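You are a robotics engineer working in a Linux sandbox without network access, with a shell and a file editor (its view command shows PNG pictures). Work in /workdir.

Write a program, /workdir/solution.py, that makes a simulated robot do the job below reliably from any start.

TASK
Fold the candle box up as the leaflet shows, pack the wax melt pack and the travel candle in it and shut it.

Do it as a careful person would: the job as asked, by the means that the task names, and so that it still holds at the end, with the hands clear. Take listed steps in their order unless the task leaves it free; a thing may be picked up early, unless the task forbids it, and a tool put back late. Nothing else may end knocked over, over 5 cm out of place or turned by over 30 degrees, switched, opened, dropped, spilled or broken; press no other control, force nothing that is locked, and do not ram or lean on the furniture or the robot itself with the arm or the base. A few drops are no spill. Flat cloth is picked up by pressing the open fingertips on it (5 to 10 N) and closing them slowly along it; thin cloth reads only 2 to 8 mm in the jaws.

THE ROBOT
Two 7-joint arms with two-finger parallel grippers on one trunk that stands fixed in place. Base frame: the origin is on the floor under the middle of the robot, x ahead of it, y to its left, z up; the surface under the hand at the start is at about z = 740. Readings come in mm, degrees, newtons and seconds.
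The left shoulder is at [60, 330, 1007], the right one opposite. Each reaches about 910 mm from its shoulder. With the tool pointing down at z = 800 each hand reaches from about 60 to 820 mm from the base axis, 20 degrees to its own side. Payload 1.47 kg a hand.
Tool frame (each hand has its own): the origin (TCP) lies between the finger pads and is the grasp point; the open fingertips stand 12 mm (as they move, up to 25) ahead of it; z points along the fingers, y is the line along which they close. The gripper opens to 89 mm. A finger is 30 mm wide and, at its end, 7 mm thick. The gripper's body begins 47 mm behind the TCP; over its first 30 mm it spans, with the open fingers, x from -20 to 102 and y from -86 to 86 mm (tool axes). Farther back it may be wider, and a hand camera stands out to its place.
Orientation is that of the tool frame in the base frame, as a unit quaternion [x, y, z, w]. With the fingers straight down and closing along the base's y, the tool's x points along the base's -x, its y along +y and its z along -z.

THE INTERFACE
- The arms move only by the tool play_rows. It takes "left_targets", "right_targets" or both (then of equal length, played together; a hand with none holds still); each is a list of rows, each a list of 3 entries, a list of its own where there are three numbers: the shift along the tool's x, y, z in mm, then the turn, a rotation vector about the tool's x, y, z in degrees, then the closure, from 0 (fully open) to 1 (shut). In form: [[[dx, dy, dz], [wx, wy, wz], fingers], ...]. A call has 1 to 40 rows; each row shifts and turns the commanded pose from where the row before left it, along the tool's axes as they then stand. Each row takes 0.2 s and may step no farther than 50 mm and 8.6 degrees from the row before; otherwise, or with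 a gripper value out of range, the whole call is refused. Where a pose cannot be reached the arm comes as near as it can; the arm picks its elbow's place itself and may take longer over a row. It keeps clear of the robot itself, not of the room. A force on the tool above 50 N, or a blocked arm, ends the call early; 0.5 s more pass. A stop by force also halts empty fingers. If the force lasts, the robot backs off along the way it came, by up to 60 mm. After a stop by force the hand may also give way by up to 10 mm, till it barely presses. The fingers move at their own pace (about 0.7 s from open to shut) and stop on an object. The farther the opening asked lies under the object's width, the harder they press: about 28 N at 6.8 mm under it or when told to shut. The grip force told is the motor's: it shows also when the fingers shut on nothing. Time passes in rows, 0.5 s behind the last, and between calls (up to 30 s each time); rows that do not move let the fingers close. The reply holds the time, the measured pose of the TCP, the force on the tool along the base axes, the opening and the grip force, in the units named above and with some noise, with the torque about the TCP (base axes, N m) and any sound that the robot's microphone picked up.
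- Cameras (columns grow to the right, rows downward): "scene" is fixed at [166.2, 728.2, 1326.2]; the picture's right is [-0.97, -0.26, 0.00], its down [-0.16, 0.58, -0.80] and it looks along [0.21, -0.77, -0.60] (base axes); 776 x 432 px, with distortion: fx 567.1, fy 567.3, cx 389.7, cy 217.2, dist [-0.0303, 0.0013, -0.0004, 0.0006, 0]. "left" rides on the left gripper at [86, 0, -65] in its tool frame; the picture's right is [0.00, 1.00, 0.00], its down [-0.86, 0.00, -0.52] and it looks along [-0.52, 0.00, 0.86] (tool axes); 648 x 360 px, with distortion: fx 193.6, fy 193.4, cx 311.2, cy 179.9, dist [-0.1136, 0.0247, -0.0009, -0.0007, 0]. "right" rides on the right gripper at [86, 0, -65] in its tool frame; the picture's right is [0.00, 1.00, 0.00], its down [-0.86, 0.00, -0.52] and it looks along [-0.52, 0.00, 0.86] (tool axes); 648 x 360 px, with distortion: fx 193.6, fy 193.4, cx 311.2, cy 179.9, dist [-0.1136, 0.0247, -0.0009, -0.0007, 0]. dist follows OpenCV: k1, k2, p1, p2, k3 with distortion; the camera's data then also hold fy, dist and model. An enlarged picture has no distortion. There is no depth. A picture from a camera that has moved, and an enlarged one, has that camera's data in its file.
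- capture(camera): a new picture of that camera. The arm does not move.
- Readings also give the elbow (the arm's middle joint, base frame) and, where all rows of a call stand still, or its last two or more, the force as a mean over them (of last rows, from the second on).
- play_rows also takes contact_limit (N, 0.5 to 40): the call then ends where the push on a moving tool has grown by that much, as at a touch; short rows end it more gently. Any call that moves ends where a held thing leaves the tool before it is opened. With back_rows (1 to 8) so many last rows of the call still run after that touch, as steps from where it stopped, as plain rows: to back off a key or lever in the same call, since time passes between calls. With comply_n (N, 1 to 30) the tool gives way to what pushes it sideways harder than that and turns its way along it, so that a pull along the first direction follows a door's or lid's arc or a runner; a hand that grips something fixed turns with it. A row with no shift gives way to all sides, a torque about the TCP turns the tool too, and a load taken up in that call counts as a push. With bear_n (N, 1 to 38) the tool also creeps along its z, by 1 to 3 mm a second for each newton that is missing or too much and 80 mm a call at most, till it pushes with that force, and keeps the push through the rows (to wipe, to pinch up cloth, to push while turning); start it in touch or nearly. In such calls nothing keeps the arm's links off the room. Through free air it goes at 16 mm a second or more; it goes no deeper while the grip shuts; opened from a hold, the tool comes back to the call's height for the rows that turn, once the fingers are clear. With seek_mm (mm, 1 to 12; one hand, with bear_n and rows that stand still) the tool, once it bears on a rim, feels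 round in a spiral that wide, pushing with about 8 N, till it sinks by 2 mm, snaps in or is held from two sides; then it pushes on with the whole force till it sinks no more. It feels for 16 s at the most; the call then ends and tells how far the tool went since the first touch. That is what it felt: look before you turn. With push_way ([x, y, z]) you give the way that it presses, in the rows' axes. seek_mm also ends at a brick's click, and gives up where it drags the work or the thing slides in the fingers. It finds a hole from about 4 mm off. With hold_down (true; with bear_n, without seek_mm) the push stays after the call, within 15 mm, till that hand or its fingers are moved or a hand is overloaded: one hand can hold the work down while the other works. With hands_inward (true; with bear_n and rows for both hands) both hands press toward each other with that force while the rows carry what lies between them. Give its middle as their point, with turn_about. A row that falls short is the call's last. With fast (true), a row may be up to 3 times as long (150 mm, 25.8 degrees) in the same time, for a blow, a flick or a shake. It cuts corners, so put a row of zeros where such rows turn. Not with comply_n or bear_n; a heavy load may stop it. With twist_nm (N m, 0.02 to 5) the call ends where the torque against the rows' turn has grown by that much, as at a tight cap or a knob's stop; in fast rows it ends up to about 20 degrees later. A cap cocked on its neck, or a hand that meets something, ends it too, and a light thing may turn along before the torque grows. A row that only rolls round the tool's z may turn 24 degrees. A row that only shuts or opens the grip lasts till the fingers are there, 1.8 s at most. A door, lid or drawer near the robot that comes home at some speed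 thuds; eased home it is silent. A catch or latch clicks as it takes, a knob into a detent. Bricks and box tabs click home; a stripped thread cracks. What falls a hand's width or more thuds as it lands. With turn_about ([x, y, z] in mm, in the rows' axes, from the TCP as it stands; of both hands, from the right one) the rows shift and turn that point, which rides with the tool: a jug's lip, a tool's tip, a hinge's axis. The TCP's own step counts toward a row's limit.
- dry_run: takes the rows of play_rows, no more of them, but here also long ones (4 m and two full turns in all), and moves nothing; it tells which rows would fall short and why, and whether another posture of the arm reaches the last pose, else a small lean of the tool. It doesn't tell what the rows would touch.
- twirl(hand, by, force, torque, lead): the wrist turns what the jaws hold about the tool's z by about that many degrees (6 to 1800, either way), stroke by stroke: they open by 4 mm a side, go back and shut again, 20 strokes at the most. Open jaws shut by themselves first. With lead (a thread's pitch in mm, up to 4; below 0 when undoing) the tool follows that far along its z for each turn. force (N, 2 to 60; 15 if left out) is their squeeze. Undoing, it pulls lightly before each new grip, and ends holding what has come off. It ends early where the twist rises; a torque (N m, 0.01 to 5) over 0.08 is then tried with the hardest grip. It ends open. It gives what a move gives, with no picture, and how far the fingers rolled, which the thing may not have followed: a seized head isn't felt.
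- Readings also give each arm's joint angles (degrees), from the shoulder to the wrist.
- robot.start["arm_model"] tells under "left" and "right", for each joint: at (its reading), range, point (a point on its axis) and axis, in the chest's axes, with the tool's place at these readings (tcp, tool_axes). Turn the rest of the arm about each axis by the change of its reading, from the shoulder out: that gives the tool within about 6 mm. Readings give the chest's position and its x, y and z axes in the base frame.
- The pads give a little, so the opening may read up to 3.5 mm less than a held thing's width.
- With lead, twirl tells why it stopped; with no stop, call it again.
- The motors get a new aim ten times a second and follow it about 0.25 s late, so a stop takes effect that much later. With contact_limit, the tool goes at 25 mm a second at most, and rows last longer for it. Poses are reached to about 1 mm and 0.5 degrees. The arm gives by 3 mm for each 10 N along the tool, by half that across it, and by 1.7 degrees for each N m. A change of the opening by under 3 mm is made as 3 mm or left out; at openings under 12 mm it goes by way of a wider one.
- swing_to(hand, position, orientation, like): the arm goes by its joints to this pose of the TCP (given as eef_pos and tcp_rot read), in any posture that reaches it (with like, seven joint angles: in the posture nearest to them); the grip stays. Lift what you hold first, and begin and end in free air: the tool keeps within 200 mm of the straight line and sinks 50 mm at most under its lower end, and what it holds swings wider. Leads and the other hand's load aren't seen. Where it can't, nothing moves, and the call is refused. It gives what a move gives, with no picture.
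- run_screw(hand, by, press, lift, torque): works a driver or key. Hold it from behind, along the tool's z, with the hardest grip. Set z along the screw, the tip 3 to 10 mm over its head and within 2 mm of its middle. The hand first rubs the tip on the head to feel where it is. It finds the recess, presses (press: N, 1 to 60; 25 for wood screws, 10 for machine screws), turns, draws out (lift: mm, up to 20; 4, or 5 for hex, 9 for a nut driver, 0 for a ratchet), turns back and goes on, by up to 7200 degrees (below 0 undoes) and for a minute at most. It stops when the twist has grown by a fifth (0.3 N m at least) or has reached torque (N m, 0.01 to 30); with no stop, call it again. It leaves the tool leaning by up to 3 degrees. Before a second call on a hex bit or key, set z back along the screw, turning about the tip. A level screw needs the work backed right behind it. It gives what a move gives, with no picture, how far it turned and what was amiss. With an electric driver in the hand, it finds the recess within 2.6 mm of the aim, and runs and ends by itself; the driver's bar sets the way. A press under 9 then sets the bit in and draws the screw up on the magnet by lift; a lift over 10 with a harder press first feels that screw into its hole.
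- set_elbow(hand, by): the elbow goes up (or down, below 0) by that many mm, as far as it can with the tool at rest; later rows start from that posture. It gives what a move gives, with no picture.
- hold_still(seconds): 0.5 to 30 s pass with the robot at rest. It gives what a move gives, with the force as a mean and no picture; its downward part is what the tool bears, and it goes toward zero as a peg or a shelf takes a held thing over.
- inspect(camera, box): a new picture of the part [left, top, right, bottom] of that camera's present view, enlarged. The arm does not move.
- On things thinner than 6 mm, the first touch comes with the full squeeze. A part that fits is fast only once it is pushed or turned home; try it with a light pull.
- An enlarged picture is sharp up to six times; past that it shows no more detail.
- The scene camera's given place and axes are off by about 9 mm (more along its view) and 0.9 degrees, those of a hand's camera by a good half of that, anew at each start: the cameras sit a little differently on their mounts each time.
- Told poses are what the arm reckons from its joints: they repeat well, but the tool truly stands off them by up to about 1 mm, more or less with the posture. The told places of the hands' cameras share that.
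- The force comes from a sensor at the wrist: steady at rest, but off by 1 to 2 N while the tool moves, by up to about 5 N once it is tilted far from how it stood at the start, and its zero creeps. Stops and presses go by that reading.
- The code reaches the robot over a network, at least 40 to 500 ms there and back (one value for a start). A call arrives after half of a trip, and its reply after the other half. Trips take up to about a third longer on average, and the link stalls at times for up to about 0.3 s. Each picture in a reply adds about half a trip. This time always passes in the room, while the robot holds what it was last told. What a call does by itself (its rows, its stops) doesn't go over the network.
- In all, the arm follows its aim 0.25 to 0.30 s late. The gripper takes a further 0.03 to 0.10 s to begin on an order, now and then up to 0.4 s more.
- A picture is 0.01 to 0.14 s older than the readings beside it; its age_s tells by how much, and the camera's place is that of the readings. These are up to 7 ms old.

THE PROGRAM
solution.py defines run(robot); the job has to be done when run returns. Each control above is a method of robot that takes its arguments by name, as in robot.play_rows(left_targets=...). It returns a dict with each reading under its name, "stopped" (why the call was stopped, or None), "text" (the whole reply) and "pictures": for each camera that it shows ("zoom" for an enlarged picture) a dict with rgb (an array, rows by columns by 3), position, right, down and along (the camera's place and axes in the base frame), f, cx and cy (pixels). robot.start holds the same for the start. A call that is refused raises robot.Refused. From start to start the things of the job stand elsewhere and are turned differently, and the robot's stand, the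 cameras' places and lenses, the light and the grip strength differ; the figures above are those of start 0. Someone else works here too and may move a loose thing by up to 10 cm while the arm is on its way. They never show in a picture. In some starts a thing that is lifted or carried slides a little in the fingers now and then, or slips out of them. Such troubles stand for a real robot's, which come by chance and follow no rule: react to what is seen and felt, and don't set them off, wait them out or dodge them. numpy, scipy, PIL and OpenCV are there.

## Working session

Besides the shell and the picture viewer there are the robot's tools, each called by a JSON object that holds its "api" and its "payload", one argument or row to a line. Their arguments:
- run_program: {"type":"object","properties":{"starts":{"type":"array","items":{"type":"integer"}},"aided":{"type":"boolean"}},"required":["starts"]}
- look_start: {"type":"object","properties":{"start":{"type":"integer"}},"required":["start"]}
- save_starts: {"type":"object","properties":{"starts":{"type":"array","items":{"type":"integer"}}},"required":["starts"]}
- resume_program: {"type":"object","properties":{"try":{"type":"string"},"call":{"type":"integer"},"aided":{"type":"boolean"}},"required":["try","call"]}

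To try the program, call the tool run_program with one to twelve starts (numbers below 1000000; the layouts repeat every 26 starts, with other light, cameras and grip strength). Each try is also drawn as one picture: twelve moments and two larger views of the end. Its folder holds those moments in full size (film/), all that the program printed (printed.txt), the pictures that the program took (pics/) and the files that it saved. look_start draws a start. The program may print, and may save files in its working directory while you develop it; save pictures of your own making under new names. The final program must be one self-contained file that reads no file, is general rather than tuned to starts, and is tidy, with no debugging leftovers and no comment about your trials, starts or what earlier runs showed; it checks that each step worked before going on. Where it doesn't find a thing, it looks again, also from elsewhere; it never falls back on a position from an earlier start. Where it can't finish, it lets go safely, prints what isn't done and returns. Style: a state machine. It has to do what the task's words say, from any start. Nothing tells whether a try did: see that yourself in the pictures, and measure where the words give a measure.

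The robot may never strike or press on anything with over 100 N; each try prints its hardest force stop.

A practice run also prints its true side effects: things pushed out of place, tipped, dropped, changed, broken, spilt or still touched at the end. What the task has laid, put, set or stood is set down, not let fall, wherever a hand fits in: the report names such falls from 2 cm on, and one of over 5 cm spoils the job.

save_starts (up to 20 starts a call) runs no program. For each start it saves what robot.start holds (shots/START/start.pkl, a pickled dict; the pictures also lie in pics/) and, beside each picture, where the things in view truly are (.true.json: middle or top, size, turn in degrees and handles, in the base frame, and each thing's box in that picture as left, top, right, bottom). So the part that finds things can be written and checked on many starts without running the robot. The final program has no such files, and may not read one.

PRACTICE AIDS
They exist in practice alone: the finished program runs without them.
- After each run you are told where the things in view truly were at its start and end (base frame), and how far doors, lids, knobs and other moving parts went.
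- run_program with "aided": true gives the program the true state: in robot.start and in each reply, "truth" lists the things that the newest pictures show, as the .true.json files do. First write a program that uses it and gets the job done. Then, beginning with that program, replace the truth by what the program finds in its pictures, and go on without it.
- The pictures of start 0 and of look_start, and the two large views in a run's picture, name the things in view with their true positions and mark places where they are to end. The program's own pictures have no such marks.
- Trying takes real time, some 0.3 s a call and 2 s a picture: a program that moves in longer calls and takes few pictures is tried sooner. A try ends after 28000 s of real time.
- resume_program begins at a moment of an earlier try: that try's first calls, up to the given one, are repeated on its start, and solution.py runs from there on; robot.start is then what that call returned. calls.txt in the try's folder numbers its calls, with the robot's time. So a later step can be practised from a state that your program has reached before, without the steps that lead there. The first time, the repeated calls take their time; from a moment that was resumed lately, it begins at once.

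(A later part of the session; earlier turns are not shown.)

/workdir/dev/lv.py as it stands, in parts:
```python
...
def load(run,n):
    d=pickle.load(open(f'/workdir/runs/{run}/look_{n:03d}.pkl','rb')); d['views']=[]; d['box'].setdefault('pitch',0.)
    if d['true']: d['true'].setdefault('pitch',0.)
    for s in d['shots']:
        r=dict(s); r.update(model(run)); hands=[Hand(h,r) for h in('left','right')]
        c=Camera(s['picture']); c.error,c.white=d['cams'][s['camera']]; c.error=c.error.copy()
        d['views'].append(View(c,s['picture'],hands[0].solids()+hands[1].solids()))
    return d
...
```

```bash
cd /workdir; cat dev/top.py; cat dev/lv.py; cat dev/v.py; python dev/top.py 063_start32:32 063_start37:33 063_start48:32 063_start35:36
```

```text
"top.py RUN_startS looks... : plan views round the shirt/box of given looks"
import sys,pickle,cv2,numpy as np
exec(open('/workdir/src/p1_base.py').read()+open('/workdir/src/p2_vision.py').read())
tiles=[]
for a in sys.argv[1:]:
    run,k=a.split(':'); d=pickle.load(open(f'/workdir/runs/{run}/look_{int(k):03d}.pkl','rb'))
    for s in d['shots']:
        im=np.array(s['picture']['rgb']).astype(np.uint8).copy(); im=np.clip(im*(200/np.percentile(im,90)),0,255).astype(np.uint8)
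        cv2.putText(im,f"{a} {d['state']} {s['camera']}",(5,14),0,.45,(255,0,0),1); tiles.append(im)
while len(tiles)%2: tiles.append(0*tiles[0])
cv2.imwrite('/tmp/sheet.png',np.vstack([np.hstack(tiles[i:i+2]) for i in range(0,len(tiles),2)])[...,::-1])
"load look pickles: from lv import *; L=load(run,n)"
import pickle,glob,os,sys,time
exec(open('/workdir/src/p1_base.py').read()+open('/workdir/src/p2_vision.py').read()+open('/workdir/src/p3_job.py').read())
np.set_printoptions(precision=1,suppress=True,linewidth=200)
_m={}
def model(run):
    if run not in _m: _m[run]=pickle.load(open(sorted(glob.glob(f'/workdir/runs/{run}/state_*.pkl'))[0],'rb'))['model']
    return _m[run]
def load(run,n):
    d=pickle.load(open(f'/workdir/runs/{run}/look_{n:03d}.pkl','rb')); d['views']=[]; d['box'].setdefault('pitch',0.)
    if d['true']: d['true'].setdefault('pitch',0.)
    for s in d['shots']:
        r=dict(s); r.update(model(run)); hands=[Hand(h,r) for h in('left','right')]
        c=Camera(s['picture']); c.error,c.white=d['cams'][s['camera']]; c.error=c.error.copy()
        d['views'].append(View(c,s['picture'],hands[0].solids()+hands[1].solids()))
    return d
def show(view,solids=None,extra=None,crop=True,scale=1.6):
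    im=np.clip(view.rgb*190,0,255).astype(np.uint8)[...,::-1].copy(); im[~view.seen]=(im[~view.seen]*.5).astype(np.uint8)+np.uint8([40,0,0])
    im=cv2.resize(im,None,fx=scale,fy=scale,interpolation=cv2.INTER_CUBIC)
    if solids is not None:
        rows=view.outline(solids)
        if len(rows):
            px=view.trace(np.vstack(solids),rows); off,tell=view.edges(px,rows[:,3:],3)
            for p,o,t in zip(px,off,tell): cv2.circle(im,tuple(((p+.5)*scale-.5).round().astype(int)),1,(0,200,0) if t and abs(o)<1.8 else (0,0,255) if t else (255,128,0),-1)
    for s in extra or []: cv2.polylines(im,[cv2.convexHull(((view.project(s)+.5)*scale).astype(np.int32))],True,(255,0,255),1)
    if crop and solids is not None:
        c=np.clip(view.project(np.vstack(solids)),0,CANVAS); c=(c.min(0)+c.max(0))/2*scale; w,h=640,440
        x=int(np.clip(c[0]-w/2,0,im.shape[1]-w)); y=int(np.clip(c[1]-h/2,0,im.shape[0]-h)); im=im[y:y+h,x:x+w]
    return im
def sheet(ims,cols=2,name='/tmp/sheet.png'):
    ims=list(ims)+[np.zeros_like(ims[0])]*(-len(ims)%cols)
    cv2.imwrite(name,np.vstack([np.hstack(ims[i:i+cols]) for i in range(0,len(ims),cols)]))
import sys; sys.path.insert(0,'/workdir/dev')
from ev import *
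ims=[]
for a in sys.argv[1:]:
    run,n=a.split(':'); d=load(run,int(n)); b=B(d)
    try: b.locate(*d.get('forms',()),**(d['loose'] or {}))
    except Failed: pass
    for v in d['views']: ims.append(show(v,box_solids(b.last.box)))
    print(a,{k:round(v) for k,v in b.last.box.items() if abs(v)>1},'\n   true',d['true'] and {k:round(v) for k,v in d['true'].items() if abs(v)>1})
sheet(ims)
```

View /tmp/sheet.png

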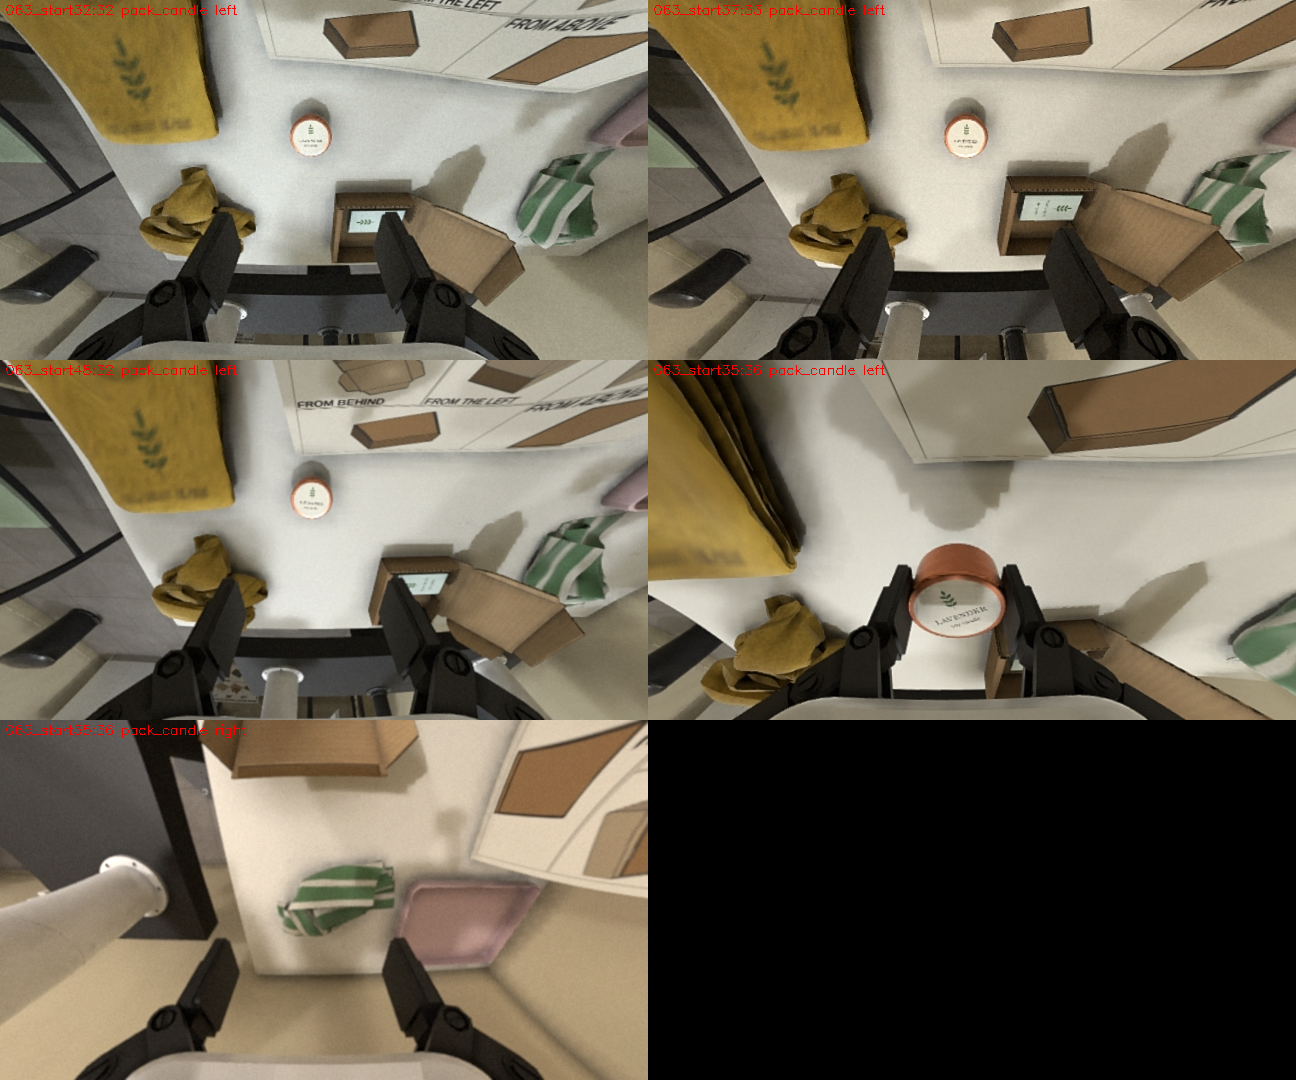

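```bash
cd /workdir; sed -n '/== crease_lid/,$p' runs/063_start44/log.txt | cut -c1-230 | head -40
```

```text
== crease_lid #173 t384 real959 
#174 t388 L1430 K towel[423 -259 757] box[2 -1 0 0 0] 
#175 t389 L1431 F box[2 -1 0 0 0] 
 loc23 0.87 [-1.8 1.7 -0.2] 
#178 t392 L1433 F box[2 -2 0 0 0] 
#179 t394 L1434 F w9.6 box[2 0 1 0 0] 
#180 t398 L1438 F F[1.7 -0.4 0.7]@[19 -72 14] w9.6 IW=99 BW=-5 LID=-4 box[1 -18 46 0 45] 
#181 t400 L1440 K w9.6 box[1 -19 46 0 44] 
#182 t403 L1440 Kswing F[1.7 0.5 0.4]@[20 -73 14] w9.6 box[1 -19 46 0 44] 
#183 t405 L1440 K F[1.6 0.5 0.4]@[20 -73 14] w9.6 box[1 -19 46 0 44] 
#184 t406 L1441 K F[1.5 0.5 0.3]@[20 -73 14] w9.6 box[1 -19 45 0 44] 
#185 t408 L1441 K F[1.8 0.4 0.3]@[19 -72 14] w9.6 w2.9 FL=0 LID=-0 towel[414 -143 832] box[1 -19 46 0 45] 
#186 t412 L1443 FK F[-0.7 3.5 -1.5]@[20 -63 16] w9.6 K[-0.6 -4.4 0 ]@[-87 44 132] w3.1 WT=81 LID=2 RBE=90 BW=91 box[1 -2 7 1 6] 
#187 t418 L1444 wait F[-0.8 3.5 -1.9]@[20 -63 16] w9.6 K[-0.3 -4.1 -0.1]@[-87 44 131] w3.1 box[1 -2 7 1 6] 
#188 t420 L1445 FK w9.6 w2.9 LID=-1 RBE=85 towel[411 -94 828] box[1 -4 23 0 20] 
#189 t424 L1453 K w9.6 w3.1 LW=95 LID=2 box[1 -4 23 0 20] 
#190 t428 L1455 K w9.6 RBE=83 LW=48 LBE=83 BW=38 box[1 -4 22 0 20] 
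#191 t431 L1449 K w9.6 box[1 -4 22 0 20] 
#192 t433 L1449 Kswing w9.6 LID=-1 box[2 -4 22 0 20] 
#193 t434 L1449 K w9.6 box[1 -4 22 0 20] 
#194 t439 L1450 K w9.6 box[1 -4 22 0 19] the right forearm leant on something, up to 59 N; stopped in row 13 (right hand): the arm was blocked (forearm on something outside); the commanded pose is now the measured one
FAILED stopped in row 13 (right hand): the arm was blocked (forearm on something outside); the commanded pose is now the measured one
#195 t440 L1034 F WT=79 BW=33 box[2 -8 1 0 0] 
#196 t442 L1035 F box[2 -9 1 0 1] 
#197 t444 L1036 F LID=-3 box[2 -9 1 0 1] 
#198 t445 L1036 K box[2 -9 1 0 1] 
== crease_lid #198 t445 real1238 
#199 t447 L1430 K box[2 -9 1 0 1] 
#200 t453 L1430 Kswing box[2 -9 1 0 1] 
#201 t456 L1430 K box[2 -9 1 0 1] 
#202 t457 L1431 F box[2 -9 1 0 1] 
 loc24 0.91 [-1.9 1.6 -0 ] back 31/33 far wing 48/48
#205 t460 L1433 F box[2 -2 1 0 1] 
#206 t462 L1434 F w9.6 IW=102 box[2 0 1 0 0] 
#207 t466 L1438 F w9.6 box[2 -10 33 0 29] 
#208 t471 L1440 K w9.6 box[2 -10 33 0 29] 
#209 t473 L1441 K w9.6 box[2 -10 33 0 29] 
#210 t474 L1441 K w9.6 w2.9 box[2 -9 33 0 29] 
#211 t479 L1443 FK F[-1.4 3.5 0 ]@[20 -63 15] w9.6 K[1.7 -3.7 -0.9]@[-79 28 130] w3.1 LID=2 RBE=90 BW=91 box[1 -2 7 1 5] 
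#212 t484 L1444 wait F[-1.6 3.5 -0.1]@[20 -63 15] w9.6 K[0.9 -3.5 -0.9]@[-79 28 130] w3.1 box[1 -2 7 1 5] 
```

```bash
cd /workdir; grep -B7 -A1 FAILED runs/063_start45/log.txt | cut -c1-200; echo ---40; grep -B7 -m1 FAILED runs/063_start40/log.txt | cut -c1-200; echo ---39; grep -B22 -m1 FAILED runs/063_start39/log.txt | cut -c1-200; echo ---38; sed -n '/== free_blank/,/== crease_far/p' runs/063_start38/log.txt | cut -c1-170
```

```text
#222 t453 L1574 K w50.0 t pack[532 -141 800] 
 loc29 0.90 [-0.9 0.8 -0.1] 
#225 t457 L1582 K w50.0 t pack[393 -2 799] 
#226 t460 L1584 K w49.6 t pack[395 -2 755] stopped in row 13 (right hand): the force on the tool changed by as much as was asked; the commanded pose now lies on the row's li
#227 t462 L1588 K 
#228 t463 L1589 K 
#229 t464 L1590 K 
FAILED the wax melt pack is not in the box
#231 t465 L1034 F 
--
#234 t469 L1034 K 
#235 t470 L1035 K 
#236 t472 L1036 K 
== pack_wax #236 t472 real1151 
#237 t473 L1558 K 
#238 t476 L1558 Kswing 
#239 t478 L1558 K the right forearm leant on something, up to 36 N; stopped in row 6 (right hand): the arm was blocked (forearm on something outside); the commanded pose is now the measured one
FAILED stopped in row 6 (right hand): the arm was blocked (forearm on something outside); the commanded pose is now the measured one
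#240 t479 L1036 F 
---40
#218 t528 L1559 K box[2 -1 0 0 0] 
 loc25 0.80 [-1.9 0.8 -0.3] 
 seek wax melt pack [0.2 1 0 ]
#222 t533 L1570 K box[2 -1 0 0 0] 
 seek wax melt pack [0.8 0 -0.2]
#224 t535 L1570 K t pack[628 -54 752] box[2 -1 0 0 0] 
 seek wax melt pack [1 2 -0.2]
FAILED the wax melt pack has moved
---39
#46 t87 L1274 K F[-5.8 3.8 -30.5]@[-36 21 3] box[-3 2 0 1 0] 
#47 t88 L1275 FK 
 loc8 0.97 [-0.1 -0.2 -0.1] near 75/74
== crease_far_side #49 t88 real165 
#50 t93 L1218 F 
#51 t95 L1218 Fswing 
#52 t96 L1218 F 
#53 t99 L1218 K 
#54 t100 L1218 Kswing 
#55 t102 L1218 K 
 loc9 0.96 [0.1 1.4 0.2] 
#58 t103 L1220 K box[0 -2 1 0 0] 
#59 t105 L1221 K w2.8 RS=77 box[0 -2 1 0 0] 
#60 t109 L1223 FK w2.8 box[0 -2 1 0 0] 
 loc10 0.97 [-0 1.4 0.2] 
#63 t111 L1227 F w2.8 
#64 t112 L1227 Fbear F[-2.7 2 -8.1]@[-87 -25 4] w2.8 
#65 t115 L1227 Fbear F[-6.9 5.1 -22.4]@[-87 -25 3] K[1.6 0.2 0.3]@[73 10 18] w2.8 
 loc11 0.93 [0.1 0 0.1] 
#68 t118 L1232 K F[-5.1 4.8 -20.7]@[-87 -24 3] RS=74 stopped in row 13 (right hand): the held thing left the tool; the commanded pose is now the measured one
#69 t120 L1232 K F[-5.3 5.1 -21.1]@[-88 -24 3] 
#70 t123 L1233 wait F[-5.1 4.8 -20.9]@[-88 -24 3] 
FAILED the right hand's fingers are 0.0 mm apart, not 2.6
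---38
== free_blank #54 t92 real243 [338.4 341.6 740 ]
#55 t97 L1184 F K[-0 -0.7 -1.5]@[88 28 88] 
#56 t99 L1184 K K[0 -1.1 -1.6]@[87 28 188] 
#57 t103 L1184 Kswing 
#58 t104 L1184 K 
 loc9 0.85 [0.8 0.3 -0 ] 
#61 t106 L1186 K 
#62 t107 L1187 K K[0.3 -0.3 -1.6]@[71 -10 15] w2.9 RS=80 
#63 t108 L1188 F K[-0.6 -0.8 -2 ]@[71 -10 15] w2.9 
#64 t111 L1189 F K[-0.4 -0.4 -1.8]@[71 -10 15] w2.9 
#65 t124 L1191 F F[-0.1 0.4 -2.2]@[-10 -168 5] w3.5 K[-0.5 -0.3 -2 ]@[71 -10 15] w2.9 
#66 t125 L1195 F w3.5 K[-0.3 -0.2 -1.6]@[71 -10 15] w2.9 -shirt[338 440 768] 
#67 t126 L1200 K w3.5 w2.9 box[5 10 1 0 0] 
#68 t128 L1200 K w3.5 K[-0.3 0 -2.7]@[82 11 15] w2.9 box[11 20 1 0 0] 
#69 t129 L1200 K w3.5 K[-0.6 -2.1 -4.3]@[88 22 15] w2.9 box[17 32 1 0 0] 
#70 t131 L1200 K w3.5 K[0.7 0.7 -3.1]@[93 33 15] w2.9 box[22 42 0 0 0] 
#71 t132 L1200 K w3.5 K[0.4 0.8 -3.2]@[99 44 15] w2.9 box[28 52 1 0 0] 
#72 t133 L1200 K w3.5 K[-0.1 0.7 -3 ]@[106 55 15] w2.9 box[35 63 1 0 0] 
#73 t135 L1200 K w3.5 K[0.3 1 -3.5]@[110 65 15] w2.9 box[39 75 1 0 0] 
#74 t136 L1200 K w3.5 K[0.3 0.8 -3.8]@[116 76 15] w2.9 box[45 85 0 0 0] 
#75 t138 L1200 K w3.5 K[-0.1 0.5 -3.7]@[122 87 15] w2.9 box[51 96 1 0 0] 
#76 t139 L1200 K w3.5 K[-0.2 1.8 -4.8]@[127 97 15] w2.9 box[56 106 0 0 0] 
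#77 t140 L1200 K w3.5 K[0.8 1 -5.7]@[133 108 15] w2.9 box[62 117 0 0 0] 
#78 t142 L1206 F w3.5 K[-1.5 -2.9 -9 ]@[72 -8 15] w2.9 -shirt[339 446 771] 
#79 t144 L1207 FK RS=73 box[1 2 1 0 0] 
#80 t146 L1208 FK -shirt[339 442 767] box[1 2 1 0 0] 
== crease_far_side #80 t146 real1177 [338.4 341.6 740 ]
```

```bash
cd /workdir; python dev/replay.py 063_start44 173 3 | grep -v '^     \[' | head -30; python /dev/stdin <<'EOF'
import pickle,numpy as np
np.set_printoptions(precision=0,suppress=True)
for r,n in(('063_start44',198),('063_start45',236)):
    d=pickle.load(open(f'/workdir/runs/{r}/state_{n}.pkl','rb')); print(r,d['joints'],d['cloths'],d['room'])
EOF
python dev/replay.py 063_start45 236 3 | grep -v '^     \[' | head -12; python dev/top.py 063_start44:22 063_start44:23 063_start45:30
```

```text
look call 173 room 460.0 {'left': array([ 28., -14.,   2., 147.,   1.,  47.,  31.]), 'right': array([-42., -26.,  73., 130.,  28.,  60., 102.])}
561 right [ 397. -213. 1001.] 
    1 None
562 left [367. 107. 891.] 
    7 None
571 right [ 509. -148.  994.] 
    13 [ 11.   4.  -9. 107.  45.  84. -14.] 
    13 [ -0.   4.   2. 107.  45.  84. -13.] 
    15 None
SWING right [-36. -34.  41. 124.  22.  84.  86.] -> [ 11.   4.  -9. 107.  45.  84. -14.]
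580 right [ 339.  -56. 1014.] 
    38 [-18. -37.  39. 124.  32.  84. -77.] 
    49 [-47. -13.  66. 106.  22.  78. -75.] 
    74 [-59. -22.  72. 105.  31.  82. -82.]
SWING right [ 26.  -5.   1. 106.   9.  74. -66.] -> [-18. -37.  39. 124.  32.  84. -77.]
063_start44 {'left': array([ 12., -19.,  11., 147.,  30.,  48.,   3.]), 'right': array([  13.,  -49.,   22.,  154.,   34.,   57., -163.])} (np.float64(-236.0), np.float64(336.0)) 460.0
063_start45 {'left': array([  7., -30.,  10., 141.,   6.,  68.,  13.]), 'right': array([-75.,  -4., 119., 121.,   4.,  57., -48.])} (np.float64(-268.0), np.float64(284.0)) 502.0
look call 230 room 502.0 {'left': array([  7., -30.,  10., 141.,   6.,  68.,  13.]), 'right': array([-75.,  -4., 119., 121.,   4.,  57., -48.])}
689 right [ 369. -263.  970.] 
    12 [ 24.  -1.  21. 115.   0.  66. -45.] 
    12 [  2.  -1.  43. 115.   1.  66. -46.] 
    13 [-51. -33.  81. 113.  34.  75. -71.]
SWING right [-73.   2. 119. 114.  -2.  66. -43.] -> [ 24.  -1.  21. 115.   0.  66. -45.]
690 left [397.  34. 948.] 
    0 None
```

View /tmp/sheet.png

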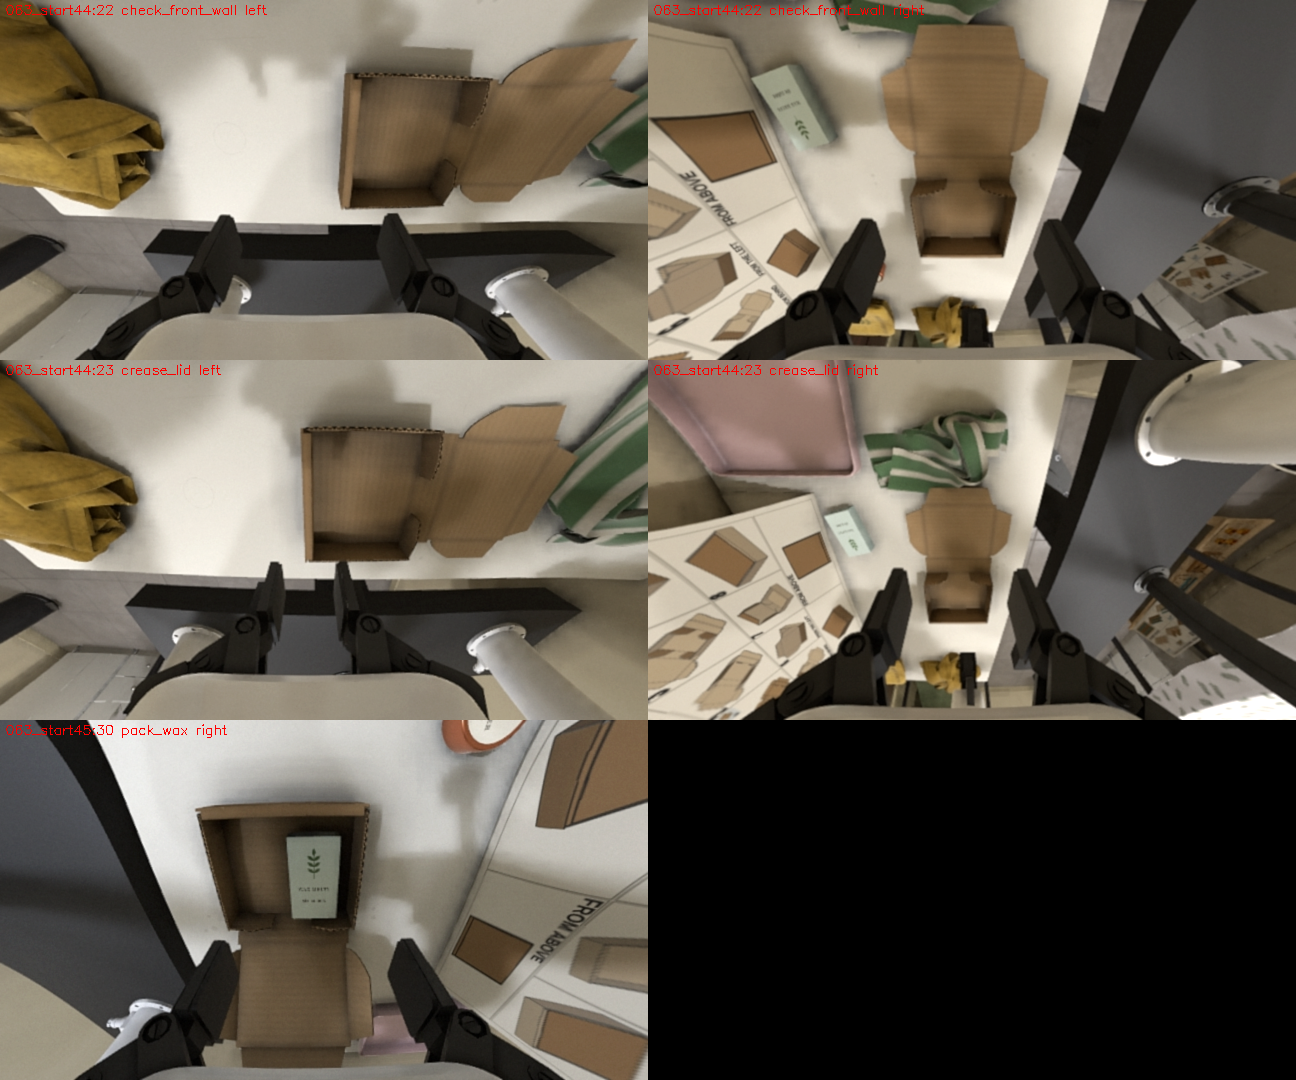

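```bash
cd /workdir; wc -l src/*
```

```text
     6 src/build.sh
   143 src/dev_tail.py
    88 src/fake.py
   468 src/p1_base.py
   401 src/p2_vision.py
   891 src/p3_job.py
  1997 total
```

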